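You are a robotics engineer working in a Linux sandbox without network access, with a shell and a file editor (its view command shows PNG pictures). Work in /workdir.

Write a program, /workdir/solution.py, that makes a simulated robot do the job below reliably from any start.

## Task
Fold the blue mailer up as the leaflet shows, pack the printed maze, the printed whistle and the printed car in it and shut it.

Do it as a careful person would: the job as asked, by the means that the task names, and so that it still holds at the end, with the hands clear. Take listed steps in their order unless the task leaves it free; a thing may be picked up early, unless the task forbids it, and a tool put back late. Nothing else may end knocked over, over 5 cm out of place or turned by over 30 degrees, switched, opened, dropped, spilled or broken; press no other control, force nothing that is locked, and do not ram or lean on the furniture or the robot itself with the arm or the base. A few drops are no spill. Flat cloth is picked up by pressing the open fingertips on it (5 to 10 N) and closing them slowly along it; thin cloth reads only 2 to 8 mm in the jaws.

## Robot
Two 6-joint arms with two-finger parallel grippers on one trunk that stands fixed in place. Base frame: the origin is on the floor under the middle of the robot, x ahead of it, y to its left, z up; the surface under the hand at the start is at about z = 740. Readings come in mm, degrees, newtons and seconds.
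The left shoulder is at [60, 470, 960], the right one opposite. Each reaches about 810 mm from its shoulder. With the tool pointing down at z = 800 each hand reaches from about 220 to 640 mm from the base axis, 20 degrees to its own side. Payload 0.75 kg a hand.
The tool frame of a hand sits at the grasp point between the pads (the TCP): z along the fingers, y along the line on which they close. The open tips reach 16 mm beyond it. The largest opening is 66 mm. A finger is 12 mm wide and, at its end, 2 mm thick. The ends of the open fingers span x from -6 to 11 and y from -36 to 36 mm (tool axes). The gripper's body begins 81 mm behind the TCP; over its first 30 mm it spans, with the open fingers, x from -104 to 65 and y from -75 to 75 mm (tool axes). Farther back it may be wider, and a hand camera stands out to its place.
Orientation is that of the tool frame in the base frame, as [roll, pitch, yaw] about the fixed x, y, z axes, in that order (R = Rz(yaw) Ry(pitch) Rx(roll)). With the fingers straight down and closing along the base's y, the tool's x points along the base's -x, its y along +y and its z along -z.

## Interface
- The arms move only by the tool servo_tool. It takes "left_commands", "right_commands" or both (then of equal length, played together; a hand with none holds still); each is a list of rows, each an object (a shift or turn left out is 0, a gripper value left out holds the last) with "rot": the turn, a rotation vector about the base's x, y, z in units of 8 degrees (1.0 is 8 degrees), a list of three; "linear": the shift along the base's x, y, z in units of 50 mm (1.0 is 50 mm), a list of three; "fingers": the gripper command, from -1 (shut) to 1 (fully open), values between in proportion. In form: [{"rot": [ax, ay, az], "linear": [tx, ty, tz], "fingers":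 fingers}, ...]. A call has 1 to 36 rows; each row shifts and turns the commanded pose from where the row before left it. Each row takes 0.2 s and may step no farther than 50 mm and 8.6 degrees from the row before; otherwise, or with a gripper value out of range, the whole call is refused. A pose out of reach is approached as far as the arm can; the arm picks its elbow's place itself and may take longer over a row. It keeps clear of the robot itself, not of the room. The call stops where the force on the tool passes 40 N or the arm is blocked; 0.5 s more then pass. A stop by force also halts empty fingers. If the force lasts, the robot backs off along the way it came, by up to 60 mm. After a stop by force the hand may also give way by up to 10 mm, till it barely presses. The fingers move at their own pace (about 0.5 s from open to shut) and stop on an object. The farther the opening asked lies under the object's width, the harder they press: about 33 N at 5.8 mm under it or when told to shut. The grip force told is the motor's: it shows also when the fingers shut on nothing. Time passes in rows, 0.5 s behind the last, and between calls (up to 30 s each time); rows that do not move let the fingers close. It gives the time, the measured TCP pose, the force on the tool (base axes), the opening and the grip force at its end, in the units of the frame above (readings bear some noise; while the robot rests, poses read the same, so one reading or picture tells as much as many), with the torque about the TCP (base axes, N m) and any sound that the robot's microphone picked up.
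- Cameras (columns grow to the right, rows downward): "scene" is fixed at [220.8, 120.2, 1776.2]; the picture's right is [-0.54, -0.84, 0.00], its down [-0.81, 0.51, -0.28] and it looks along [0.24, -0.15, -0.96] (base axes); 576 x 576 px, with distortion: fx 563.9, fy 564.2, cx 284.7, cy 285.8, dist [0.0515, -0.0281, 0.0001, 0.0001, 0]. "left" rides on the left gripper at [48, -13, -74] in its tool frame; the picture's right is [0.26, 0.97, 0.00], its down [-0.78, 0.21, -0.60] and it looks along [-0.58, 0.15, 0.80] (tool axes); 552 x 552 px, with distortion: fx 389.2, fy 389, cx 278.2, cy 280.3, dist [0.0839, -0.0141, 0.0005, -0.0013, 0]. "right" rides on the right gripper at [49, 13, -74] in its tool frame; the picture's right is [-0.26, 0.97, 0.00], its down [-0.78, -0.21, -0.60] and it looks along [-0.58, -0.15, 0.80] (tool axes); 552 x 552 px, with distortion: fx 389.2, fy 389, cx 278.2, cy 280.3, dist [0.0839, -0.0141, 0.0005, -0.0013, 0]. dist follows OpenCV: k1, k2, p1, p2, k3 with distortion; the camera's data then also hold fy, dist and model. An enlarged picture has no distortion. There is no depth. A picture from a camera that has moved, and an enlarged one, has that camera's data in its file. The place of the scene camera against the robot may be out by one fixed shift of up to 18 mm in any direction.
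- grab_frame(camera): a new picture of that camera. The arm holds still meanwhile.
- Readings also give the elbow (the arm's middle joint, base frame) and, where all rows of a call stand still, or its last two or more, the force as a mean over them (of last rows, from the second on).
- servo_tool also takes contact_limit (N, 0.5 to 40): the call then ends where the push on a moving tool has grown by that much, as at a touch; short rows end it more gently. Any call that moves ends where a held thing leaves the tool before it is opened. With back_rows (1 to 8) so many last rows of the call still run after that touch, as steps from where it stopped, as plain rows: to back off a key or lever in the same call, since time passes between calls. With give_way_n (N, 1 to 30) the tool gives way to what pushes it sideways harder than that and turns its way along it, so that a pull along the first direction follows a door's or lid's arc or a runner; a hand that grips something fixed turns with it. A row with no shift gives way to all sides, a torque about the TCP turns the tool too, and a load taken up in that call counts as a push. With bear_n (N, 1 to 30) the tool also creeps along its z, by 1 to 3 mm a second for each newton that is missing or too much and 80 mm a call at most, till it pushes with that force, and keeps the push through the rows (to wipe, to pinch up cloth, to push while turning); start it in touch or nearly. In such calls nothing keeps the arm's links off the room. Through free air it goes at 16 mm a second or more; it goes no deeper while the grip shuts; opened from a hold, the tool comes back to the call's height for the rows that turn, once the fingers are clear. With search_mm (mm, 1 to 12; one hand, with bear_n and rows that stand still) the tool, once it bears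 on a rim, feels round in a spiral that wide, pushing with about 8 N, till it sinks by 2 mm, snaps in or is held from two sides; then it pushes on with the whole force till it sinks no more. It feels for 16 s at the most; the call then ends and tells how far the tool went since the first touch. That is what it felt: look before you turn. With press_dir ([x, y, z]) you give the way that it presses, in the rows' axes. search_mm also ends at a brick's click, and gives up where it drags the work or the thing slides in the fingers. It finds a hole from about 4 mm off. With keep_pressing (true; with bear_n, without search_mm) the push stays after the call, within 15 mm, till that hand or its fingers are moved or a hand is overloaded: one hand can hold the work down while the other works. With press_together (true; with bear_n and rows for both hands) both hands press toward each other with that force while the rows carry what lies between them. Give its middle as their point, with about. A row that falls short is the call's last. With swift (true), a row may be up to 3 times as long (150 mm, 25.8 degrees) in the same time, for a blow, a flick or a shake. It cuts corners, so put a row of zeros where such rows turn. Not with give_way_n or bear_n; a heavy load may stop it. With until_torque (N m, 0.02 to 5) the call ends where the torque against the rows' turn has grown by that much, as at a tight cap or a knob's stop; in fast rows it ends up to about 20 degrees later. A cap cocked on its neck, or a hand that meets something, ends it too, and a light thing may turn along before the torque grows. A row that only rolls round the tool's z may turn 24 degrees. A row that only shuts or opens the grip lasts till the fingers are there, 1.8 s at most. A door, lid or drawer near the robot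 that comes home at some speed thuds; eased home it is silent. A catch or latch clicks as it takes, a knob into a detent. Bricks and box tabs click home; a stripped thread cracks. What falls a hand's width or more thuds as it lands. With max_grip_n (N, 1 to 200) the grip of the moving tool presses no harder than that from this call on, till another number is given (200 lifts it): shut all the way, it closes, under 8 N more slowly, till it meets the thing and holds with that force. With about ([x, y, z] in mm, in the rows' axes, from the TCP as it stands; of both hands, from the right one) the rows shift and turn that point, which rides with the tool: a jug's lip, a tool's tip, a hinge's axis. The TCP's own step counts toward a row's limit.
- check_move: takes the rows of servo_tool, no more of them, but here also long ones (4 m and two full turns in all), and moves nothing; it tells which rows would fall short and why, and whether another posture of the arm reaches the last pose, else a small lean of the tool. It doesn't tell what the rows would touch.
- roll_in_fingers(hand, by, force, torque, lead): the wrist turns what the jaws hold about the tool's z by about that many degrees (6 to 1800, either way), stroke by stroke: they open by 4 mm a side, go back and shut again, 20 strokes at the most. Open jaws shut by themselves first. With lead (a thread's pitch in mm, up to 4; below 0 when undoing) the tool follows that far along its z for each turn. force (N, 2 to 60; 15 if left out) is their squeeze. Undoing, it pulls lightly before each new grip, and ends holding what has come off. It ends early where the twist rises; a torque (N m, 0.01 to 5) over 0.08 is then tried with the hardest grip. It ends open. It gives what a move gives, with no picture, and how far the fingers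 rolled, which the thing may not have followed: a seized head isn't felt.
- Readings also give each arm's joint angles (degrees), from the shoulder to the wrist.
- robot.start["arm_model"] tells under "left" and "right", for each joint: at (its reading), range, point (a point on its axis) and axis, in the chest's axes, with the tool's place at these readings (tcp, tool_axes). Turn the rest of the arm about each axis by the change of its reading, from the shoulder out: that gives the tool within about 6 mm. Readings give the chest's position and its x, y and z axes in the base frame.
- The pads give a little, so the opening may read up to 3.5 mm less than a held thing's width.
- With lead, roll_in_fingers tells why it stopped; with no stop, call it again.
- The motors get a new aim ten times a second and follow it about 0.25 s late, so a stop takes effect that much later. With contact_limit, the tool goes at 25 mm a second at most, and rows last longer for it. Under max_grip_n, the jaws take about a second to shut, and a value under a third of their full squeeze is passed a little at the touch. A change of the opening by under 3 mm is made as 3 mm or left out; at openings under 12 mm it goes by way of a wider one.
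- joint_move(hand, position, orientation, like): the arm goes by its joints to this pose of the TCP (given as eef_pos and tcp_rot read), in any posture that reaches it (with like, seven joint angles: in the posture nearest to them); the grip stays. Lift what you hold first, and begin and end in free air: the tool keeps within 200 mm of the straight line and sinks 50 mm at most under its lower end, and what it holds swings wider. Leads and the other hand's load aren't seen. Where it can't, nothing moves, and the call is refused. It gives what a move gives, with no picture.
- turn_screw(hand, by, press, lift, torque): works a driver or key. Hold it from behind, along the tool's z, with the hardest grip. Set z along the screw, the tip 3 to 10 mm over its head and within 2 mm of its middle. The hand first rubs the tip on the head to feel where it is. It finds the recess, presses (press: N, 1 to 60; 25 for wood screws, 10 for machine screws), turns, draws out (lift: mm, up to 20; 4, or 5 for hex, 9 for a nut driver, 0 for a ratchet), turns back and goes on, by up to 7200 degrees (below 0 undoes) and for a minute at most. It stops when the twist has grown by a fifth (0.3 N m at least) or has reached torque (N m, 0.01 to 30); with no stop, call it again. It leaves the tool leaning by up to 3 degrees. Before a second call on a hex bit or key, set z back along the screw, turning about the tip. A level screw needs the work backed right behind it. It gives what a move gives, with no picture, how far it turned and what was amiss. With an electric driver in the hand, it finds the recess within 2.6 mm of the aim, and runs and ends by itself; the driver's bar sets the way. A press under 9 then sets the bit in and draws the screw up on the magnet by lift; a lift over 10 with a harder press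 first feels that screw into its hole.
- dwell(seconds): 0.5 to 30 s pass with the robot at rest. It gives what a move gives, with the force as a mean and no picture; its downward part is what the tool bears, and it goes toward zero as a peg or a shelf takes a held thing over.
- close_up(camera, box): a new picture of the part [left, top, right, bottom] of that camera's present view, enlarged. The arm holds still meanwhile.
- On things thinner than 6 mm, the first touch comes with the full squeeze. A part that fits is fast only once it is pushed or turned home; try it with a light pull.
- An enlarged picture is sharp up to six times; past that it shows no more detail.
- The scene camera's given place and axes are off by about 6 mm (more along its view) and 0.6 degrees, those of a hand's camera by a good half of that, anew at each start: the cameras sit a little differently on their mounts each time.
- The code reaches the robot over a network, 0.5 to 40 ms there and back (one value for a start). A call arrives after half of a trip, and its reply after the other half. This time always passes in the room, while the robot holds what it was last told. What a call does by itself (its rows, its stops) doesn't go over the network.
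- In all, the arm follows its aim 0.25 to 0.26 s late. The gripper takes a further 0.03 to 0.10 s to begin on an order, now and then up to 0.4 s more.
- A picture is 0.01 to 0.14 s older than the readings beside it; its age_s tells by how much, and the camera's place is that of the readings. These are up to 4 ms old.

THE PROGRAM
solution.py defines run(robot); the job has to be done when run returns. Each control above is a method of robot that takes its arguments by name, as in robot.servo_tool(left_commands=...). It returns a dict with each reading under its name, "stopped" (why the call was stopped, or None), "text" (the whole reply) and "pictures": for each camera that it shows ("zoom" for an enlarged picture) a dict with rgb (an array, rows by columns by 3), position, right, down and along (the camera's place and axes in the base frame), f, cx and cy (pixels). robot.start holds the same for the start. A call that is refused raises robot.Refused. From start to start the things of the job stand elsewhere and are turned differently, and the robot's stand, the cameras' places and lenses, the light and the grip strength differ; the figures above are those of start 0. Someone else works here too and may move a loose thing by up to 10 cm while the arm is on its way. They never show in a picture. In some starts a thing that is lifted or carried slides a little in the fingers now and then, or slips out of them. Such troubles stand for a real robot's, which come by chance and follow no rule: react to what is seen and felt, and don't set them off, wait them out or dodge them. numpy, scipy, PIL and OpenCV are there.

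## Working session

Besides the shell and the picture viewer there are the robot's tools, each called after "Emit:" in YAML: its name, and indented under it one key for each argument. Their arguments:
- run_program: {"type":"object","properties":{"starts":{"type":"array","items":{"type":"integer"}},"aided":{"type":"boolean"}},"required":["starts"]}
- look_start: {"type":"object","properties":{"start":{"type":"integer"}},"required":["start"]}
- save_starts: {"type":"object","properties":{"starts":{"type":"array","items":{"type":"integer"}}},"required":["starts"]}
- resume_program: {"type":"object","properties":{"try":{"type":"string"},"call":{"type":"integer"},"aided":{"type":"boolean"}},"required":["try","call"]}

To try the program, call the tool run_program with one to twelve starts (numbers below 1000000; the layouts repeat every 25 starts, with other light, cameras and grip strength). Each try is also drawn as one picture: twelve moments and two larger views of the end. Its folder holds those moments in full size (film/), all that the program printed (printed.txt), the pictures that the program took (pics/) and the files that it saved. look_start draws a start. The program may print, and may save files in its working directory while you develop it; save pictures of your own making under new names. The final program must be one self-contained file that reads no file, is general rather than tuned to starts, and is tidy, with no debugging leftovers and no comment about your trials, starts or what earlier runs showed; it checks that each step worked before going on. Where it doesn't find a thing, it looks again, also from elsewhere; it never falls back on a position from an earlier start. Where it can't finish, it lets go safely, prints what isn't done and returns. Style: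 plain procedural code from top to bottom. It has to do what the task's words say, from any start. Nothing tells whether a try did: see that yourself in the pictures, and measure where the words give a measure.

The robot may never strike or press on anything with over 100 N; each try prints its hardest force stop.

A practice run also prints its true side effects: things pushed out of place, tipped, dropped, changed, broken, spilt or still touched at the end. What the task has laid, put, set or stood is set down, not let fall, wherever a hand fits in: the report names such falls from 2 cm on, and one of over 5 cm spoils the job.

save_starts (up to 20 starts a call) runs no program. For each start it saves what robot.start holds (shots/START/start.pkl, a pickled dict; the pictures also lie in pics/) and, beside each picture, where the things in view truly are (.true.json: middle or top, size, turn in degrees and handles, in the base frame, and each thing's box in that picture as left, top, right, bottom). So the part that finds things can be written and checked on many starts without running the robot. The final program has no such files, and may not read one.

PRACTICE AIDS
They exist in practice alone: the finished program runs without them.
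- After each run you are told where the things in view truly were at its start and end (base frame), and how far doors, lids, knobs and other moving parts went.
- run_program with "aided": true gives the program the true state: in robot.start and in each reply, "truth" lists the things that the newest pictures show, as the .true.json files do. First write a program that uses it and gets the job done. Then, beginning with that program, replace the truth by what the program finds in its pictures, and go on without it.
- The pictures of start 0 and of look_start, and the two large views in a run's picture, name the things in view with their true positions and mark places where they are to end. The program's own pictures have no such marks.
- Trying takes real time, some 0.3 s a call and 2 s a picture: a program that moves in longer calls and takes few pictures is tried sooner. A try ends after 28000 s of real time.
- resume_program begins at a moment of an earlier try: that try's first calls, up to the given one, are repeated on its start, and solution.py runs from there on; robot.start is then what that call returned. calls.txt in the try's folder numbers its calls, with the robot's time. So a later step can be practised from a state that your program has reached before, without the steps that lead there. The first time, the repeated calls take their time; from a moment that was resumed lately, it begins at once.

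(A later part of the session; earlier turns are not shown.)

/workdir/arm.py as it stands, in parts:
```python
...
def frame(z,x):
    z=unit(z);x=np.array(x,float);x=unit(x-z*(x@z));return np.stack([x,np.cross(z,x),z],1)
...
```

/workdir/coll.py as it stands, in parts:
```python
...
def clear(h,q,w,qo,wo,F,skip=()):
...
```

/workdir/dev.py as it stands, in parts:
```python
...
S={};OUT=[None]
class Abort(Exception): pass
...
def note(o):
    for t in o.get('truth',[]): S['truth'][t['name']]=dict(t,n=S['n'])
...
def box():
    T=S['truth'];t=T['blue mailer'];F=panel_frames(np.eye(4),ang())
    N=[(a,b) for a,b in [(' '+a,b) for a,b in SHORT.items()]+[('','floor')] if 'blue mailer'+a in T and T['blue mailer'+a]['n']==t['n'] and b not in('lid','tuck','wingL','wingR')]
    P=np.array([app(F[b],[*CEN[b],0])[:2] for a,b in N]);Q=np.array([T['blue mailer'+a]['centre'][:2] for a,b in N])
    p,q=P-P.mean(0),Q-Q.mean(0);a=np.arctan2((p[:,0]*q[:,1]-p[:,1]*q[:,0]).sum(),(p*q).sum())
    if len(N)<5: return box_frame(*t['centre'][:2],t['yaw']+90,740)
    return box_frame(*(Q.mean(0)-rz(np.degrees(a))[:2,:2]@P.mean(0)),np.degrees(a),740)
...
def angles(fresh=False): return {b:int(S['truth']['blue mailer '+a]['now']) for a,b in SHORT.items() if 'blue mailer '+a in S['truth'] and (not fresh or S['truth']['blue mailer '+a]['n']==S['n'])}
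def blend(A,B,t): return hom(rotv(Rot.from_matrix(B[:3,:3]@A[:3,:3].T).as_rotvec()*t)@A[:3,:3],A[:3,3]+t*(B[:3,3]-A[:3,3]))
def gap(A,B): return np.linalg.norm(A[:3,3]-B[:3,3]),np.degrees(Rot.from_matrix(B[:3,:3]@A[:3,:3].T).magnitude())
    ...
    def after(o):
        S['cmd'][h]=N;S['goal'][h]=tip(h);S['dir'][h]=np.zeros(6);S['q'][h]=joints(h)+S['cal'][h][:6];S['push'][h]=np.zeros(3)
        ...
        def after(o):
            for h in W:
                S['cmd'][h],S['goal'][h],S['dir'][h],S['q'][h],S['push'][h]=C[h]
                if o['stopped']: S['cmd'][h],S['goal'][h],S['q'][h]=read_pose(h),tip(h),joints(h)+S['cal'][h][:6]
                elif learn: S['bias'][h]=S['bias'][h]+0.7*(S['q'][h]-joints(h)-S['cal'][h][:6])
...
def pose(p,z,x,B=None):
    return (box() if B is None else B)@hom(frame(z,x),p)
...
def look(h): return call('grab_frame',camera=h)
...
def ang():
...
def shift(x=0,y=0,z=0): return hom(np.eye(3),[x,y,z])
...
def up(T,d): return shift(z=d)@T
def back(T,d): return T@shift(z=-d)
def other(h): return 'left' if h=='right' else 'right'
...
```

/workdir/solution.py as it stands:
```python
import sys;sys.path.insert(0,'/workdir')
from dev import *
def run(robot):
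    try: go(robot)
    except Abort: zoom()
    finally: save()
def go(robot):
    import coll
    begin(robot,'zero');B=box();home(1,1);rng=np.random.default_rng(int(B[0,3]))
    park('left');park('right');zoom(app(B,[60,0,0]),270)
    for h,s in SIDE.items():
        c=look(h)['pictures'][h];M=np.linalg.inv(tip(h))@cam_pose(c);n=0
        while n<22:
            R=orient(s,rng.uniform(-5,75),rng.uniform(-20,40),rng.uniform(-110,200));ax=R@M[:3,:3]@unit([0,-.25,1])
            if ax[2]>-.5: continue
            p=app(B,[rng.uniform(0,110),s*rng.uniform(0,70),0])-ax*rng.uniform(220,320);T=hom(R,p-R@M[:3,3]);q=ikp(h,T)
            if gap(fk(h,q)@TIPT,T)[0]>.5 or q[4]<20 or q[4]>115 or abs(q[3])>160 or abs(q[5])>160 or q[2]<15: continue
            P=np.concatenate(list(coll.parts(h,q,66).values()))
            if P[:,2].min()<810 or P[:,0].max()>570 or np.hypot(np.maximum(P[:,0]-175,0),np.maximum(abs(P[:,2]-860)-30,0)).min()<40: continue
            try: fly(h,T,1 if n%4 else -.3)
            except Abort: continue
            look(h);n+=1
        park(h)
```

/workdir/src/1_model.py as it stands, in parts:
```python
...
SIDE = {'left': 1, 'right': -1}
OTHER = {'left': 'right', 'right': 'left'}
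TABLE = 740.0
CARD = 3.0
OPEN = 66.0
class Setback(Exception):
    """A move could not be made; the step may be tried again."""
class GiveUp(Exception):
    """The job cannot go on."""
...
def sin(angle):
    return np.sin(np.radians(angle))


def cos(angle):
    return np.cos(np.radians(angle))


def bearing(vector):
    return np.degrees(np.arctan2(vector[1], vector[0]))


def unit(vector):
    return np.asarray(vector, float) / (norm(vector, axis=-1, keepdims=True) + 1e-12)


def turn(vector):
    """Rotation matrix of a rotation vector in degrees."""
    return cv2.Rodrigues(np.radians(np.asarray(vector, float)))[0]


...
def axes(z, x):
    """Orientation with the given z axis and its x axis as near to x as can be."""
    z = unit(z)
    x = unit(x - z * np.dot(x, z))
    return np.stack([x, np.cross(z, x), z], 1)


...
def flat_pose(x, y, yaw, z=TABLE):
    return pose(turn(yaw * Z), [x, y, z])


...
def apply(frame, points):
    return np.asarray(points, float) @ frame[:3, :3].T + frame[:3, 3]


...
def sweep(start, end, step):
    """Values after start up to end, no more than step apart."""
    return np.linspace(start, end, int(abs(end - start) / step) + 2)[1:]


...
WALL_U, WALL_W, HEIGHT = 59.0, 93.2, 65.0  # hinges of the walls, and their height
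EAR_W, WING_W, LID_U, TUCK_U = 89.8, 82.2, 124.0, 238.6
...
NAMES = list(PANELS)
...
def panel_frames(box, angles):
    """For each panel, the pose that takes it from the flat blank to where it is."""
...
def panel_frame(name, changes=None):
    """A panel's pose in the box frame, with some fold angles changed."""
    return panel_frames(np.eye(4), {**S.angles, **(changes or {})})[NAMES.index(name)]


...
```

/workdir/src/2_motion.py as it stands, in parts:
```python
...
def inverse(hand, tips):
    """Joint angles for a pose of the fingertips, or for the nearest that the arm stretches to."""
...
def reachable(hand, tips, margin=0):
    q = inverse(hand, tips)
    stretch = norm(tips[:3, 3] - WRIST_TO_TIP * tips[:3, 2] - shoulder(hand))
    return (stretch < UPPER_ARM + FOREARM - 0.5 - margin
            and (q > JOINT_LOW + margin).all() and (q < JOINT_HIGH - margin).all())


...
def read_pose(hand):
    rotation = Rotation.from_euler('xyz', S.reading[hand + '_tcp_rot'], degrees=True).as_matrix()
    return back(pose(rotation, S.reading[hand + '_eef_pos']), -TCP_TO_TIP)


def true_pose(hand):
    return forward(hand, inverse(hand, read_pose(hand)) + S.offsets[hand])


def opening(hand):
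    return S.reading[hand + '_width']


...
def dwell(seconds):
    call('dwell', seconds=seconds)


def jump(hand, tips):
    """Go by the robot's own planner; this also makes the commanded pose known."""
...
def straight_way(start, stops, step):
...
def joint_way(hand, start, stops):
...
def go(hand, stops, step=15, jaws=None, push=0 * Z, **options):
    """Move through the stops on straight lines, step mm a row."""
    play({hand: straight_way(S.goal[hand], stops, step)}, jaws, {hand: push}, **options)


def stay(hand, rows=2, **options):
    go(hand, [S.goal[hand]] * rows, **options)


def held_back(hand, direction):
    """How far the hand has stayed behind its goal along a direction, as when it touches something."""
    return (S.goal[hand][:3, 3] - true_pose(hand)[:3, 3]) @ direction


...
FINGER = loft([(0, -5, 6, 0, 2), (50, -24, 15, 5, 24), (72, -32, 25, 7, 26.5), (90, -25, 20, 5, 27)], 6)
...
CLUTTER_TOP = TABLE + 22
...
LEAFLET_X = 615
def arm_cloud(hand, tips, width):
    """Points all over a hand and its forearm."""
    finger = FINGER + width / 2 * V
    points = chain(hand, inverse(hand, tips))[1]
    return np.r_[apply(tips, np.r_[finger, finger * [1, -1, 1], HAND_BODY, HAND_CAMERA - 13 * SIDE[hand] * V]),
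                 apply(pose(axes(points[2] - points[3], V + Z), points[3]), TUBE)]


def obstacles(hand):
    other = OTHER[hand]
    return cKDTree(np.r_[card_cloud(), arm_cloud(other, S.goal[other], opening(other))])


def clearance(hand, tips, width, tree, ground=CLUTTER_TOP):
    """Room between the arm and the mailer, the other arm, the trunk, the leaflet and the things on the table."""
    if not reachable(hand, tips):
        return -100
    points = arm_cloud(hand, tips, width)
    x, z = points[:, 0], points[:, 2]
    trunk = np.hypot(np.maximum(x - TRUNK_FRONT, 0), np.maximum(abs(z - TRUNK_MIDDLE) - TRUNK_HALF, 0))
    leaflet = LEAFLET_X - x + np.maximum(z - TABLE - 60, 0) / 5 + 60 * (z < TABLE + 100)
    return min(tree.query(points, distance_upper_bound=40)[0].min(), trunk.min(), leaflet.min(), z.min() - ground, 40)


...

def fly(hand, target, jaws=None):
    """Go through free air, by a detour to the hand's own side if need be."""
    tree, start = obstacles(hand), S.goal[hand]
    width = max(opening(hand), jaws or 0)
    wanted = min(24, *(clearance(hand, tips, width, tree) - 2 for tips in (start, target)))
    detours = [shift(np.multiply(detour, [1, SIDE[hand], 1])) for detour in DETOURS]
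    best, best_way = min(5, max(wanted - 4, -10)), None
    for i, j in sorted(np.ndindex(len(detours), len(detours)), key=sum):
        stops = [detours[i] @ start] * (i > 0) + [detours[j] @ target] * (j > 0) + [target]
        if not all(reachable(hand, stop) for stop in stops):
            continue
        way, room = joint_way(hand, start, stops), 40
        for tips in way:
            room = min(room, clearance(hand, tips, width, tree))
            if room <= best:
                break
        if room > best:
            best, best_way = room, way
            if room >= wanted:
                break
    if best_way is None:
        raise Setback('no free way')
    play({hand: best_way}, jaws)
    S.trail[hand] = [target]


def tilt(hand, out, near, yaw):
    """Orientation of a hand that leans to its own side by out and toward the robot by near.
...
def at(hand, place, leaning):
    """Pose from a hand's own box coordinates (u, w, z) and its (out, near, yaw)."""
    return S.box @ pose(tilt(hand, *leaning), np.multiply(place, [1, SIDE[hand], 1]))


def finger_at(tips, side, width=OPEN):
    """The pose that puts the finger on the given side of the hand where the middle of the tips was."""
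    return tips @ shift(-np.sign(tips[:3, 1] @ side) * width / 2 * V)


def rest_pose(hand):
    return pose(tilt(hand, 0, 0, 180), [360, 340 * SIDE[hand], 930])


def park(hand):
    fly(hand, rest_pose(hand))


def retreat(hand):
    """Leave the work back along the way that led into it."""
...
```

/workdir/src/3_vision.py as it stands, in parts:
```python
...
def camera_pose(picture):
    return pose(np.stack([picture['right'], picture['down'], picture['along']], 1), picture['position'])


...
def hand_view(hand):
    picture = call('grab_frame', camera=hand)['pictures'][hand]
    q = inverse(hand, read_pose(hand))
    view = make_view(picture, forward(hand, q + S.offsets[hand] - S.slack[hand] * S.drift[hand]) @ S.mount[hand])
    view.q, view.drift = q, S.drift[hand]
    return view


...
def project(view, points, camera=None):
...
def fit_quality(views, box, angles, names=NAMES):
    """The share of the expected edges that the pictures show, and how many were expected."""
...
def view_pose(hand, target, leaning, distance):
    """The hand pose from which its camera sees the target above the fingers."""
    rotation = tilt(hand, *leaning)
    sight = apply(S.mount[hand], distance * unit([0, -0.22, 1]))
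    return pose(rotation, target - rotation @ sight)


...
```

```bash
        points, np.tile(FINGER_LINES[:, 1] - FINGER_LINES[:, 0], (8, 1)), np.tile(FINGER_INWARD, (8, 1))))
    pixels = project(view, points, mount)
    normals = unit((project(view, points + along / 100, mount) - pixels)[:, ::-1] * [1, -1])
    normals *= np.sign(((project(view, points + inward / 10, mount) - pixels) * normals).sum(1))[:, None]
    pixels, fall = locate_edges(colour, pixels, normals, 14)
    return SimpleNamespace(points=points, pixels=pixels, normals=normals, weight=1.0 * (fall > 8))


def solve_calibration(sightings):
    """Joint offsets, joint slack, camera mounts and the blank's pose that explain all sightings together."""
    spread = np.r_[np.tile([3] * 6 + [0.03, 0.03, 0.08, 0.08, 0.08, 0.25] + [3.5, 3.5, 5, 0.4, 0.4, 0.4], 2), 20, 20, 3]
    given, box, fingers = dict(S.mount), S.box, {}

    def errors(x):
        rows = [x / spread]
        to_box = inv(box @ flat_pose(*x[36:], 0))
        for hand, values in zip(SIDE, x[:36].reshape(2, 18)):
            mount = given[hand] @ small_pose(values[12:])
            for view, fit in sightings[hand]:
                error = inv(fit.camera) @ to_box @ forward(hand, view.q + values[:6] - values[6:12] * view.drift) @ mount
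                rows.append(soften(fit.weight @ np.r_[error[:3, 3], turn_vector(error[:3, :3])], 3))
            if fingers:
                rows.append(soften(edge_errors(sightings[hand][0][0], fingers[hand], fingers[hand].points, mount), 2) / 3)
        return np.concatenate(rows)

    x = np.zeros(len(spread))
    for _ in range(3):
        x = least_squares(errors, x, x_scale=spread, max_nfev=25).x
        misfit = np.mean(abs(errors(x)[len(x):]))
        for hand, values in zip(SIDE, x[:36].reshape(2, 18)):
            S.offsets[hand], S.slack[hand], S.mount[hand] = values[:6], values[6:12], given[hand] @ small_pose(values[12:])
            fingers[hand] = finger_edges([view for view, _ in sightings[hand]], S.mount[hand])
    S.box = box @ flat_pose(*x[36:], 0)
    return misfit


def sight_blank(hand, leaning, distance):
    """One calibration picture, from as near to the wanted place as the arm gets."""
    middle, tree = apply(S.box, 50 * U), obstacles(hand)
    for aside, ahead in sorted(((aside, ahead) for aside in range(40, 200, 20) for ahead in (0, 40, 80)), key=sum):
        tips = view_pose(hand, middle + [ahead, aside * SIDE[hand], 0], leaning, distance)
        if reachable(hand, tips, 8) and clearance(hand, tips, OPEN, tree) >= 40:
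            fly(hand, tips, OPEN)
            view = hand_view(hand)
            box = search_place([view], S.box, S.angles, NAMES, 60, 12, 6)
            fit = locate_camera(view, box)
            return [(view, fit)] if fit else []
    return []


def calibrate():
    """The arms' readings are degrees off; find by how much from pictures of the blank, whose shape is known."""
    for _ in range(3):
        find_blank()
        sightings = {}
        for hand in SIDE:
            sightings[hand] = [sighting for view in CALIBRATION_VIEWS for sighting in sight_blank(hand, *view)]
            park(hand)
        if min(len(found) for found in sightings.values()) >= 5:
            misfit = solve_calibration(sightings)
            for hand in SIDE:
                S.goal[hand] = true_pose(hand)
            if misfit < 1.2:
                return
    raise GiveUp('the arms could not be calibrated')


E
cd ..; cat > tools/t_cal.py <<'E'
import sys,time;sys.path.insert(0,'/workdir/tools')
import rd,dev
exec(''.join(open('/workdir/src/'+f).read() for f in ('1_model.py','2_motion.py','3_vision.py')))
np.set_printoptions(precision=1,suppress=True,linewidth=200)
for d in sys.argv[1:]:
    L,P=rd.loadrun(d);dev.S.update(L[0]['state']);B=dev.box();S.angles=dict.fromkeys(NAMES[1:],0.);S.offsets={h:np.zeros(6) for h in SIDE};S.slack=dict(S.offsets);S.mount={};sight={}
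    t=time.time();pic=rd.loadcam(d+'/pics/000_scene.png');v=make_view(pic,camera_pose(pic))
    box=search_place([v],flat_pose(310,-100,0),S.angles,NAMES,180,24,9);box=search_place([v],box,S.angles,NAMES,9,4,3);f=locate_camera(v,box)
    print(d,'scene',(inv(B)@box)[:2,3],f and (round(f.share,2),f.count),'t %.1f'%(time.time()-t))
    S.box=B@flat_pose(8,-6,1,0);t=time.time()
    for h in SIDE:
        sight[h]=[];W=[l for l in P if l['name']=='grab_frame' and l['k']['camera']==h and l['read'][h+'_width']>60]
        for l in W[1:10]:
            S.reading=l['read'];S.mount.setdefault(h,inv(read_pose(h))@camera_pose(l['cam']));q=inverse(h,read_pose(h))
            v=make_view(l['cam'],forward(h,q)@S.mount[h]);v.q=q;v.drift=l['state']['dir'][h]
            f=locate_camera(v,search_place([v],S.box,S.angles,NAMES,60,12,6));print(f and '%.2f/%d'%(f.share,f.count),end=' ')
            if f: sight[h].append((v,f))
        print()
    t1=time.time();M=dict(S.mount);m=solve_calibration(sight);E=inv(B)@S.box
    print('misfit %.2f'%m,'box',E[:2,3],'%.2f'%bearing(E[:2,0]),'t %.1f %.1f'%(t1-t,time.time()-t1))
    for h in SIDE: print('  ',S.offsets[h],S.slack[h],(inv(M[h])@S.mount[h])[:3,3])
E
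python3 tools/t_cal.py runs/062_start{0,8,13,18}
```

```text
runs/062_start0 scene [-13.9   0.2] (np.float64(0.97), 266) t 0.7
0.90/211 0.85/171 0.92/182 0.87/134 None 0.90/171 0.91/138 0.95/190 0.85/99 
0.88/158 0.93/214 0.86/119 0.86/123 0.89/134 0.90/86 0.95/170 0.95/103 0.89/157 
misfit 0.34 box [ 5.9 -2.4] -0.17 t 8.4 2.2
   [-1.  -0.1 -0.3  3.6 -2.   3.4] [ 0.  0. -0.  0.  0.  0.] [ 1.1 -2.4  2.7]
   [-0.5  0.1 -0.2 -0.2 -0.5  0.2] [-0. -0.  0. -0. -0.  0.] [ 1.1  2.8 -1.1]
runs/062_start8 scene [-2.7 -2.1] (np.float64(0.97), 287) t 0.7
0.85/211 0.95/99 0.95/129 0.81/166 0.84/147 0.90/124 0.85/108 0.91/155 0.82/119 
0.98/209 0.95/152 0.91/103 0.86/141 0.81/117 0.91/125 0.97/196 0.91/127 0.96/120 
misfit 0.45 box [ 4.3 -4. ] 0.04 t 7.0 2.7
   [-0.2  0.1  0.1  0.4 -1.9 -2. ] [ 0.  -0.   0.  -0.  -0.   0.1] [-1.3  2.4 -5.6]
   [ 1.8  0.3 -0.6 -4.2 -1.9  4.4] [ 0.  -0.   0.   0.   0.   0.2] [0.6 2.9 2.1]
runs/062_start13 scene [19.8 -4.6] (np.float64(0.98), 200) t 0.6
0.94/74 0.94/109 0.94/87 0.91/239 0.82/88 0.92/92 0.96/129 0.93/110 0.93/81 
0.94/122 0.94/206 0.79/194 0.88/141 0.75/156 0.72/34 0.84/182 0.92/131 0.93/228 
misfit 0.37 box [1.  0.5] -0.45 t 7.0 2.1
   [ 1.2  0.7 -0.6 -2.7 -0.7 -1.4] [ 0. -0. -0. -0. -0.  0.] [-0.2  2.2 -4.3]
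   [-0.5  0.  -0.2  0.6  0.6 -3.6] [ 0. -0. -0. -0. -0. -0.] [3.7 1.9 2.9]
runs/062_start18 scene [ 6.7 11.1] (np.float64(0.89), 332) t 0.6
0.96/113 0.94/183 0.89/119 0.81/141 0.95/214 0.80/109 0.79/164 0.89/144 0.92/126 
0.96/127 0.85/128 0.95/199 0.78/74 0.96/138 0.96/127 0.95/109 0.79/98 0.88/90 
misfit 0.60 box [5.1 0.9] 0.25 t 7.2 3.0
   [ 0.2 -0.1  0.2 -1.5 -0.5 -1.8] [0.  0.  0.1 0.1 0.1 0.5] [2.1 1.5 4.7]
   [-2.1 -0.1  0.   6.3 -1.3  0.5] [ 0.1 -0.   0.2  0.1  0.2  0.2] [ 0.1  3.2 -7.9]
```

```bash
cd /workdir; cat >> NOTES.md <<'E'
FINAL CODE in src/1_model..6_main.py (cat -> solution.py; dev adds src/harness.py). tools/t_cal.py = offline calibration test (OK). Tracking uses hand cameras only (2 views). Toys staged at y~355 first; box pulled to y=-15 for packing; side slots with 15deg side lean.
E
cd src; cat > 4_fold.py <<'E'
# ---------------------------------------------------------------- holding and sliding the mailer

# Where a hand presses the mailer on the table: place, leaning, jaws, force. The open ones straddle the front wall.
HOLDS = {
    'lid': ((190, 55, CARD), (30, 0, 90), 0, 18),
    'floor': ((-28, 45, CARD), (28, 0, 90), 0, 18),
    'inner wall': ((0, 205, CARD), (15, 0, 180), 0, 15),
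    'mid floor': ((0, 32, CARD), (32, 5, -20), 0, 25),
    'outer wall': ((30, 150, CARD), (30, 0, 180), 0, 24),
    'tray': ((-48, 45, CARD), (8, -5, 102), OPEN, 24),
    'under tuck': ((-74, 20, CARD), (8, -1, 90), OPEN, 22),
    'wall top': ((-10, 90, HEIGHT + 4), (55, 0, 180), 0, 14),
}


def in_base(hand, direction):
    """A direction in a hand's own box coordinates, in the base frame."""
    return S.box[:3, :3] @ np.multiply(direction, [1, SIDE[hand], 1])


def touching(tips, width):
    """The pose raised so that the lowest corner of the fingertips is at the height their middle had."""
    return up(tips, 5.5 * abs(tips[2, 0]) + (width / 2 + 1) * abs(tips[2, 1]))


def settle(hand, direction):
    """Take the place where the hand came to rest along a direction as its goal; return how far short that is."""
    short = np.clip(held_back(hand, direction), -2, 7)
    S.goal[hand] = shift(-short * direction) @ S.goal[hand]
    return short


def bear_down(hand, tips, force):
    go(hand, [up(tips, 10)])
    go(hand, [up(tips, -1.5)], 4)
    settle(hand, -Z)
    stay(hand, push=-force * Z)


def let_go():
    if S.holder:
        hand = S.holder
        retreat(hand)
        park(hand)


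def hold(hand, name):
    """Press the mailer down with one hand, and see with the other that it has stayed where it was."""
    if (S.holder, S.hold) == (hand, name):
        return
    if S.holder == hand:
        retreat(hand)
    let_go()
    park(OTHER[hand])
    place, leaning, width, force = HOLDS[name]
    tips = touching(at(hand, place, leaning), width)
    entry = [up(tips, 80)]
    if name == 'under tuck':
        entry.insert(0, shift(in_base(hand, (-26, 0, 25))) @ entry[0])
    fly(hand, entry[0], width)
    S.holder, S.hold = hand, name
    go(hand, entry)
    bear_down(hand, tips, force)
    look(OTHER[hand])


def is_at(goal, distance=8, angle=2.5):
    return all(np.less(gap(S.box, goal), (distance, angle)))


def drag_way(hand, spots, goal):
    """Fingertip poses that take one of the spots along as the mailer slides to the goal."""
    for out in (20, 35):
        for u, w in spots:
            way = [touching(pose(tilt(hand, out, 0, 180), apply(blend(S.box, goal, share), [u, SIDE[hand] * w, CARD])), 0)
                   for share in np.linspace(0, 1, 9)]
            if all(reachable(hand, up(tips, height), 6) and 252 < tips[0, 3] < 520 for tips in way for height in (0, 60)):
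                return way
    return None


def drag(goal, spots):
    """Slide the mailer toward the goal with a fingertip of each hand pressed on it."""
    let_go()
    for share in (1, 0.5, 0.25):
        ways = {hand: drag_way(hand, spots, blend(S.box, goal, share)) for hand in SIDE}
        if all(ways.values()) and all(a[1, 3] - b[1, 3] > 135 for a, b in zip(ways['left'], ways['right'])):
            break
    else:
        raise Setback('no spots to drag the mailer by')
    for hand, way in ways.items():
        fly(hand, up(way[0], 60), 0)
    pushes = {}
    for hand, way in ways.items():
        bear_down(hand, way[0], 7)
        ways[hand] = straight_way(S.goal[hand], [up(tips, S.goal[hand][2, 3] - tips[2, 3]) for tips in way[1:]], 8)
        pushes[hand] = -7 * Z + 5 * unit(way[-1][:3, 3] - way[0][:3, 3])
    S.box = blend(S.box, goal, share)
    for hand in SIDE:
        S.trail[hand] = [up(S.goal[hand], 60)]
    play(ways, pushes=pushes)
    play({hand: straight_way(S.goal[hand], [up(S.goal[hand], 8), up(S.goal[hand], 60)], 12) for hand in SIDE})
    for hand in SIDE:
        S.trail[hand] = []
    park('left')


def pull(goal):
    """Slide the erected tray to the goal, by its left wall."""
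    let_go()
    park('right')
    grip = ((-10, 90, HEIGHT - 16), (0, 15, 5))
    tips = at('left', *grip)
    fly('left', back(tips, 60), 40)
    go('left', [tips], 10)
    stay('left', jaws=0)
    S.box, start = goal, S.box
    go('left', [blend(start, goal, share) @ inv(start) @ tips for share in np.linspace(0, 1, 7)[1:]], 8)
    stay('left', jaws=40)
    go('left', [back(S.goal['left'], 60)])


# ---------------------------------------------------------------- the folds
# A crease keeps about 0.6 of the angle that it is bent to, so each fold goes well past its aim and waits there.

def pry(hand, hinge, outward, length, leaning, top, force):
    """Tip a flap up off the table by pushing a fingertip on its cut edge; the other hand leans against the push."""
    outward, root = in_base(hand, outward), at(hand, hinge, leaning)

    def edge(radius, angle=0, height=0):
        return finger_at(shift(radius * (cos(angle) * outward + sin(angle) * Z) + height * Z) @ root, outward)

    def toward_hinge(tips):
        return force * unit(root[:3, 3] - finger_at(tips, -outward)[:3, 3])

    fly(hand, edge(length + 8, 0, 45), OPEN)
    go(hand, [edge(length + 7, 0, 8)], 12)
    go(hand, [edge(length + 7, 0, -2)], 3)
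    root = up(root, settle(hand, -Z) - 2)
    go(hand, [edge(length - 3)], 2, push=-2 * Z)
    length += settle(hand, -outward) - 4
    holder, weight = S.holder, HOLDS[S.hold][3] * Z
    play({hand: [edge(length)] * 2, holder: [S.goal[holder]] * 2},
         pushes={hand: -0.7 * force * outward - 2 * Z, holder: 0.35 * force * outward - weight})
    go(hand, [edge(length, angle, 0.5) for angle in sweep(0, top, 5.5)], 9, push=toward_hinge)
    dwell(6)
    play({hand: [edge(length + 3, top)], holder: [S.goal[holder]]}, pushes={holder: -weight})
    go(hand, [edge(length + 17, top), edge(length + 30, top, 30)], 8)


def pry_wing():
    hold('left', 'lid')
    pry('right', (195, WING_W, 0), V, 56.5, (8, 0, 180), 42, 8)
    S.angles['right wing'] = 17


def behind_lid(angle, w, radius=130, slope=25, offset=0):
    """The open right hand from the side, its lower finger on the outer face of the back wall and lid."""
    def along(a):
        return cos(a) * U + sin(a) * Z

    rolled = min(angle, 100)
    z = cos(slope) * V - sin(slope) * Z
    y = unit(along(rolled + 90) - z * (along(rolled + 90) @ z))
    x = np.cross(y, z) * -np.sign(np.cross(y, z) @ along(rolled))
    finger = np.array([WALL_U, -w, CARD / 2]) + radius * along(angle) + (offset - 2) * along(angle + 90)
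    return S.box @ pose(axes(z, x), finger + OPEN / 2 * y)


def lift_lid():
    """Reach under the raised wing and bend the back wall half way up, so that the lid clears the leaflet."""
    hold('left', 'floor')
    fly('right', behind_lid(0, 165, slope=33, offset=50), OPEN)
    go('right', [behind_lid(0, 160, slope=33, offset=10)], 12)
    go('right', [behind_lid(angle, w, slope=slope, offset=offset) for angle, w, slope, offset in (
        (0, 135, 33, 8), (0, 115, 33, 7), (4, 105, 33, 0), (8, 95, 33, -3), (14, 85, 28, -6))], 4)
    go('right', [behind_lid(angle, 75) for angle in sweep(14, 90, 5)], 10)
    dwell(15)
    go('right', [behind_lid(angle, 75) for angle in (75, 60, 45)] + [behind_lid(43, 180)], 12)
    S.angles['back'] = 45


def next_peak(name, first, aim):
    """How far to bend a crease: first at the first go, and then farther by what it has stayed short of the aim."""
    S.peaks[name] = first if name not in S.peaks else S.peaks[name] + np.clip((aim - S.angles[name]) / 0.9, 0, 6)
    return S.peaks[name]


def fold_back():
    hold('left', 'inner wall')
    start, peak = S.angles['back'] - 8, next_peak('back', 148, 88)

    def place(angle, w=72):
        return behind_lid(angle, w, np.interp(angle, [50, 100], [130, 88]))

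    fly('right', up(place(start, 190), 50), OPEN)
    go('right', [place(start, 180), place(start)], 12)
    go('right', [place(angle) for angle in sweep(start, peak, 5)], 12)
    dwell(25)
    go('right', [behind_lid(angle, 74, 88) for angle in sweep(peak, 82, 14)] + [behind_lid(82, 190, 88)], 12)
    S.angles['back'] = 88


def pry_front():
    hold('left', 'mid floor')
    pry('right', (-WALL_U, 40, 0), -U, HEIGHT, (0, 9, 90), 42, 9)
    S.angles['front'] = 15


def before_front(angle, w, yaw, width, steepest, away=0):
    """The right hand astride the front wall, its near finger on the outer face just under the edge."""
    lean = np.interp(angle, [30, 100], [10, steepest])
    along, inward = -cos(angle) * U + sin(angle) * Z, sin(angle) * U + cos(angle) * Z
    overlap = -sin(lean + 6) * U + cos(lean + 6) * Z if angle < 84 - lean else along
    finger = np.array([-WALL_U - away, w, CARD / 2]) + HEIGHT * along - CARD / 2 * inward - 14 * overlap
    tips = pose(turn(-lean * V) @ tilt('right', 0, 0, yaw), [finger[0], -w, max(finger[2], 6)])
    return S.box @ finger_at(tips, -U, width)


def bend_front(peak, seconds, rest, **grip):
    start = S.angles['front']
    fly('right', up(before_front(start, away=12, **grip), 55), grip['width'])
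    go('right', [before_front(start, away=12, **grip)], 10)
    for first, last in ((start, (start + peak) / 2), ((start + peak) / 2, peak)):
        inward = in_base('right', (sin((first + last) / 2), 0, cos((first + last) / 2)))
        go('right', [before_front(angle, **grip) for angle in sweep(first, last, 5)], 6, push=2.5 * inward)
    if peak > 135:
        stay('right', push=-10 * Z)  # the ears now lie on the side walls and have to give
    dwell(seconds)
    go('right', [before_front(angle, **grip) for angle in sweep(peak, rest - 11, 6)], 8)
    go('right', [up(before_front(rest - 13, **grip), 55)], 12)
    S.angles['front'] = rest


def lift_front():
    hold('left', 'mid floor')
    bend_front(90, 1, 43, w=52, yaw=90, width=OPEN, steepest=15)


def fold_front():
    hold('left', 'outer wall')
    bend_front(next_peak('front', 150, 89), 25, 88, w=20, yaw=109, width=40, steepest=25)


def fold_ear(hand, end):
    """Sweep an ear in with the shut fingers, low down so that its wall is not tipped back."""
    hold(OTHER[hand], 'outer wall' if hand == 'right' else 'tray')
    name, e = f'{hand} {end} ear', 1 if end == 'back' else -1

    def place(angle, height, away=0):
        if end == 'back':
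            leaning = (50, np.interp(angle, [20, 130], [-10, 10]), np.interp(angle, [100, 135], [20, 0]))
        else:
            leaning = (50, np.interp(angle, [110, 150], [10, 3]), 160)
        along, outward = np.array([-e * sin(angle), cos(angle), 0]), np.array([e * cos(angle), sin(angle), 0])
        return at(hand, np.array([e * WALL_U, EAR_W, height]) + 43 * along + (5 + away) * outward, leaning)

    start, peak = S.angles[name] - 6, min(next_peak(name, 148, 88), 156)
    fly(hand, up(back(place(start, 19, 12), 70), 10), 0)
    go(hand, [place(start, 19, 12)], 12)
    go(hand, [place(angle, np.interp(angle, [60, 148], [19, 17])) for angle in sweep(start, peak, 11)], 6)
    dwell(15)
    go(hand, [place(angle, 17) for angle in sweep(peak, 82, 16)], 8)
    go(hand, [back(place(82, 19, 3), 90)])
    S.angles[name] = 88


def straighten(end):
    """Nudge the front or back wall upright again; folding its ears leaves it leaning out."""
    hold('right', 'tray')
    if end == 'back':
        start, finish = (at('left', (u, 118, 125), (75, -10, 110)) for u in (108, 56))
    else:
        start, finish = (at('left', (u, 62, 45), (10, 20, 150)) for u in (-86, -62))
    fly('left', back(start, 50), 0)
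    go('left', [start], 12)
    go('left', [finish], 8 if end == 'back' else 4)
    go('left', [blend(finish, start, 0.6), back(blend(finish, start, 0.6), 60)], 12)
    S.angles[end] = 88


def flatten_wing(hand):
    """Bend a lid wing back out of the way of the side wall that has to pass it."""
    hold(OTHER[hand], 'tray')
    name = hand + ' wing'
    S.peaks[name] = S.peaks.get(name, -21) - 6

    def place(angle, away=0):
        point = apply(panel_frame(name, {name: angle}), [LID_U + 55, SIDE[hand] * (WING_W + 44), 5 + away])
        return at(hand, point * [1, SIDE[hand], 1], (75, 15, 110))

    start = place(S.angles[name], 15)
    fly(hand, back(start, 50), 0)
    go(hand, [start], 12)
    go(hand, [place(angle) for angle in sweep(S.angles[name], S.peaks[name], 8)], 6)
    dwell(8)
    go(hand, [place(0, 12), back(place(0, 12), 60)], 10)
    S.angles[name] = 0


def pry_side(hand):
    hold(OTHER[hand], 'tray')
    pry(hand, (-10, WALL_W + 65.2, 0), V, 70.9, (8, 0, 180), 40, 9)
    S.angles[hand + ' top'] = 15


def lift_side(hand):
    """Slide the lower finger under the raised inner wall to the outer wall, and bend that half way up."""
    hold(OTHER[hand], 'tray')

    def hook(w, z, slope=35):
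        return finger_at(at(hand, (-10, WALL_W + w, z), (90 - slope, 0, 180)), -Z)

    def lifting(angle):
        return hook(57 * cos(angle) + 2.5 * sin(angle), CARD / 2 + 57 * sin(angle) - 2.5 * cos(angle),
                    np.interp(angle, [18, 90], [35, 50]))

    fly(hand, hook(170, 45, 45), OPEN)
    go(hand, [hook(155, 12)], 8)
    go(hand, [hook(w, z) for w, z in ((142, 7), (125, 6), (95, 8), (80, 10), (68, 14), (58, 18))], 4)
    for first, last in ((20, 55), (55, 90)):
        inward = in_base(hand, (0, -sin((first + last) / 2), cos((first + last) / 2)))
        go(hand, [lifting(angle) for angle in sweep(first, last, 5)], 6, push=2 * inward)
    dwell(15)
    go(hand, [lifting(angle) for angle in sweep(90, 48, 6)], 8)
    go(hand, [back(lifting(48), 90)])
    S.angles[hand + ' outer'] = 50


def roll_side(hand):
    """Push the side up and curl its inner wall over the ears with the inner finger, then pinch the double wall."""
    hold(OTHER[hand], 'tray')
    inward = in_base(hand, -V)

    def inner_finger(w, z, out, width=OPEN):
        yaw = -np.interp(w, [0, 70], [0, 19])
        return finger_at(at(hand, (-10, WALL_W + w, z), (out, 0, yaw)), inward, width)

    def curling(angle, radius):
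        return -3 - radius * sin(angle), 66.7 + radius * cos(angle)

    fly(hand, inner_finger(105, 130, 8), OPEN)
    go(hand, [inner_finger(100, 88, 10)], 12)
    go(hand, [inner_finger(w, z, 12) for w, z in ((78, 86), (50, 92), (25, 100), (0, 104))]
       + [inner_finger(*curling(angle, 38 + angle / 9), 12 - angle / 22) for angle in range(15, 91, 15)], 6)
    for angle, out, width in ((105, 8, 56), (120, 8, 50), (135, 8, 42), (150, 8, 32), (162, 3, 23)):
        w, z = curling(angle, 48)
        go(hand, [inner_finger(w - 2, z, out, width)], 4, width)
    pinched = at(hand, (-10, 90, 27), (0, 0, 0))
    stay(hand, 1, max_grip_n=20)
    go(hand, [blend(S.goal[hand], pinched, share) for share in (0.3, 0.6, 1, 1, 1, 1)], 9, 0)  # rising frees the tabs
    stay(hand, 3)
    shut = opening(hand) < 12
    if shut:
        stay(hand, 3, push=-14 * Z)
    stay(hand, 3, jaws=33 if shut else OPEN, max_grip_n=200)
    go(hand, [up(pinched, 100)])
    S.angles.update({hand + ' ' + part: 90 if shut else 55 for part in ('outer', 'top', 'inner')})


def latch_side(hand, u):
    """Press on the top of a double wall so that its tabs click into the floor."""
    tips = touching(at(hand, (u, 88, HEIGHT + 4), (55, 5, 5)), 0)
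    fly(hand, up(tips, 45), 0)
    bear_down(hand, tips, 12)
    retreat(hand)


def fold_tuck():
    """Pinch the tuck flap from the side and roll the hand."""
    hold('left', 'under tuck')

    def grip(angle):
        return S.box @ panel_frame('tuck', {'tuck': angle}) @ pose(axes(V, U), [TUCK_U + 38, -57, 0])

    start, peak = S.angles['tuck'], min(next_peak('tuck', 115, 62), 125)
    fly('right', back(grip(start), 60), 40)
    go('right', [grip(start)], 10)
    stay('right', 4, jaws=0)
    go('right', [grip(angle) for angle in sweep(start, peak, 6)], 25)
    dwell(3)
    go('right', [grip(angle) for angle in sweep(peak, 0.55 * peak, 6)], 25)
    stay('right', 3, jaws=40)
    go('right', [back(grip(0.55 * peak), 60)])
    S.angles['tuck'] = 0.55 * peak


def fold_wing(hand):
    hold(OTHER[hand], 'under tuck')
    name = hand + ' wing'

    def place(angle, away=0):
        point = apply(panel_frame(name, {name: angle}), [LID_U + 50, SIDE[hand] * (WING_W + 44), -5 - away])
        return at(hand, point * [1, SIDE[hand], 1], (70, np.interp(angle, [0, 160], [10, 25]), 0))

    start, peak = S.angles[name] - 15, min(next_peak(name, 160, 94), 168)
    fly(hand, back(place(start, 5), 70), 0)
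    go(hand, [place(start, 5)], 12)
    go(hand, [place(angle) for angle in sweep(start, peak, 8)], 7)
    dwell(15)
    go(hand, [place(angle) for angle in sweep(peak, 85, 12)], 9)
    go(hand, [back(place(85), 70)])
    S.angles[name] = 94


def over_lid(angle, radius, width, near, finger):
    """The right hand with its near or far finger at an angle and radius from the lid's hinge."""
    hinge = apply(panel_frame('back'), LID_U * U)
    tips = at('right', hinge + radius * np.array([-sin(angle), 0, cos(angle)]), (15, near, 90))
    return finger_at(tips, in_base('right', finger * U), width)


def close_lid():
    """Take the corner of lid and tuck between the fingers, which keeps the tuck bent, and swing it into the box."""
    hold('left', 'wall top')

    def guiding(angle):
        return over_lid(angle, 107, 44, np.interp(angle, [21, 87], [0, 25]), -1)

    start = S.angles['back'] + S.angles['lid'] - 67
    fly('right', up(guiding(start), 65), 44)
    go('right', [up(guiding(start), 30)], 12)
    go('right', [guiding(start)] + [guiding(angle) for angle in sweep(start, 86, 4.5)], 5)
    go('right', [pressing_lid(71)] * 3, 5, OPEN)
    press_lid(71)


def pressing_lid(angle):
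    return over_lid(angle - 1.5, 76, OPEN, np.interp(angle, [70, 90], [25, 10]), 1)


def press_lid(start):
    go('right', [pressing_lid(angle) for angle in sweep(start, 90, 3)], 4)
    stay('right', push=-6 * Z)
    dwell(20)
    go('right', [up(pressing_lid(90), 70)], 8)
    S.angles.update(lid=91, tuck=88)


E
cat > 5_toys.py <<'E'
# ---------------------------------------------------------------- the toys

TOY_WIDTH = {'car': 26, 'whistle': 26, 'maze': 44}  # between the jaws
TOY_SLOT = {'car': (12, -52), 'whistle': (12, 52), 'maze': (12, 0)}  # (u, v) in the box, in the order of packing
WAITING_SPOTS = [(455, 350), (535, 350), (375, 350), (530, 270)]  # on the table, clear of the folding
SURVEY_SPOTS = [(490, 220), (370, 270), (560, 120), (470, 340), (300, 150), (420, 60), (300, -100), (520, -60)]
PACKING_LEAN = 20


def toy_masks(view):
    """The pixels of each toy, by its colour against that of the wood."""
    red, green, blue = np.moveaxis(np.log(view.rgb + 6), 2, 0)
    wood = (view.tone < 0.1) & (view.rgb[..., 0] > 90)
    greenness, blueness = (channel - red - np.median(np.r_[(channel - red)[wood], [usual] * 500])
                           for channel, usual in ((green, -0.25), (blue, -0.7)))
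    lit = view.rgb.max(2) > 30
    return {'car': lit & (greenness < -0.35), 'whistle': lit & (greenness > 0.42) & (green > blue + 0.2),
            'maze': lit & (blueness < -0.42) & (greenness > -0.1) & (greenness < 0.2)}


def toys_in(view):
    """Each toy in view: the point to grip it by, the bearing of its length, and its footprint."""
    grid = np.moveaxis(np.mgrid[150:720, -400:460, 0:1][..., 0], 0, -1) + (TABLE + 11) * Z
    pixels = project(view, grid).astype(np.float32)
    pixels[(grid - view.camera[:3, 3]) @ view.camera[:3, 2] < 40] = -9
    toys = {}
    for name, mask in toy_masks(view).items():
        plan = cv2.remap(mask.astype(np.uint8), pixels[..., 0], pixels[..., 1], cv2.INTER_NEAREST)
        plan = cv2.morphologyEx(cv2.morphologyEx(plan, cv2.MORPH_CLOSE, np.ones((5, 5))), cv2.MORPH_OPEN, np.ones((4, 4)))
        outlines = [outline for outline in cv2.findContours(plan, cv2.RETR_EXTERNAL, cv2.CHAIN_APPROX_NONE)[0]
                    if 300 < cv2.contourArea(outline) < 4500]
        if not outlines:
            continue
        outline = max(outlines, key=cv2.contourArea)
        points = grid[outline[:, 0, 1], outline[:, 0, 0], :2].astype(np.float32)
        middle, size, heading = cv2.minAreaRect(points)
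        heading += 90 * (size[1] > size[0])
        if name == 'whistle':
            depth = cv2.distanceTransform(cv2.drawContours(0 * plan, [outline], 0, 1, -1), cv2.DIST_L2, 5)
            middle = grid[depth > depth.max() - 1.5].mean(0)[:2]
            heading = bearing(points[norm(points - middle, axis=1) > 24].sum(0)
                              - middle * (norm(points - middle, axis=1) > 24).sum())
        toys[name] = SimpleNamespace(place=np.array(middle), heading=heading, outline=points[::3], size=sorted(size))
    return toys


def look_down(spot, distance):
    """Note the toys that the left hand's camera sees from above a spot."""
    tree = obstacles('left')
    for higher in (0, 60, 120, 180):
        for out, near, yaw in ((0, 24, -10), (10, 24, 0), (0, 24, -35), (25, 10, 60), (10, 0, 180)):
            tips = view_pose('left', np.r_[spot, TABLE], (out, near, yaw), distance + higher)
            if reachable('left', tips, 5) and clearance('left', tips, OPEN, tree) > 20:
                fly('left', tips, OPEN)
                seen = toys_in(hand_view('left'))
                S.toys.update(seen)
                return seen
    return {}


def find_toy(name):
    """See a toy from right above: where it was last seen, or else wherever a search finds it."""
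    for spot in [S.toys[name].place] * (name in S.toys) + SURVEY_SPOTS:
        distance = 240 if name in S.toys else 400
        for _ in range(4):
            toy = look_down(spot, distance).get(name)
            if toy is None:
                S.toys.pop(name, None)
                break
            if distance < 300 and norm(toy.place - spot) < 20:
                return toy
            spot, distance = toy.place, 240
    raise GiveUp(f'the {name} was not found')


def toy_grip(place, heading, lean, floor=0):
    """The left hand on a toy, jaws across the heading, leaning back along it."""
    rotation = turn(heading * Z) @ tilt('left', 0, lean, 0)
    return back(pose(rotation, np.r_[place, TABLE + floor + 10]), -5 / cos(lean))


def grips(name, toy, leans, askew):
    """The ways to take a toy, as (heading, lean), that the arm reaches with room to spare; the roomiest first."""
    tree, found = obstacles('left'), []
    others = [other.outline for key, other in S.toys.items() if key != name]
    neighbours = cKDTree(np.concatenate(others + [np.zeros((1, 2))]))
    for heading in [toy.heading + a + b for a in range(0, 360, 90 if name == 'maze' else 180) for b in askew]:
        for lean in leans:
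            tips = toy_grip(toy.place, heading, lean)
            fingers = apply(tips, np.outer([-1, 1], (TOY_WIDTH[name] / 2 + 11) * V))[:, :2]
            room = min(neighbours.query(fingers)[0].min() + 2, 16, clearance('left', tips, None, tree, toy.place[0]))
            if room > 6 and all(reachable('left', up(tips, height), 4) for height in (0, 50)):
                found.append((abs(lean) / 20 + abs(inverse('left', tips)[5] + 100) / 100 - room, heading, lean))
    return [(heading, lean) for _, heading, lean in sorted(found)]


def take(name, tips):
    """Grip a toy and lift it just over the others."""
    fly('left', up(tips, 50), TOY_WIDTH[name] + 16, tips[0, 3])
    go('left', [up(tips, 12)], 12)
    go('left', [tips], 4)
    stay('left', jaws=0)
    stay('left')
    go('left', [up(tips, 32)], 8)
    check_grip(name)


def check_grip(name):
    if opening('left') < 10:
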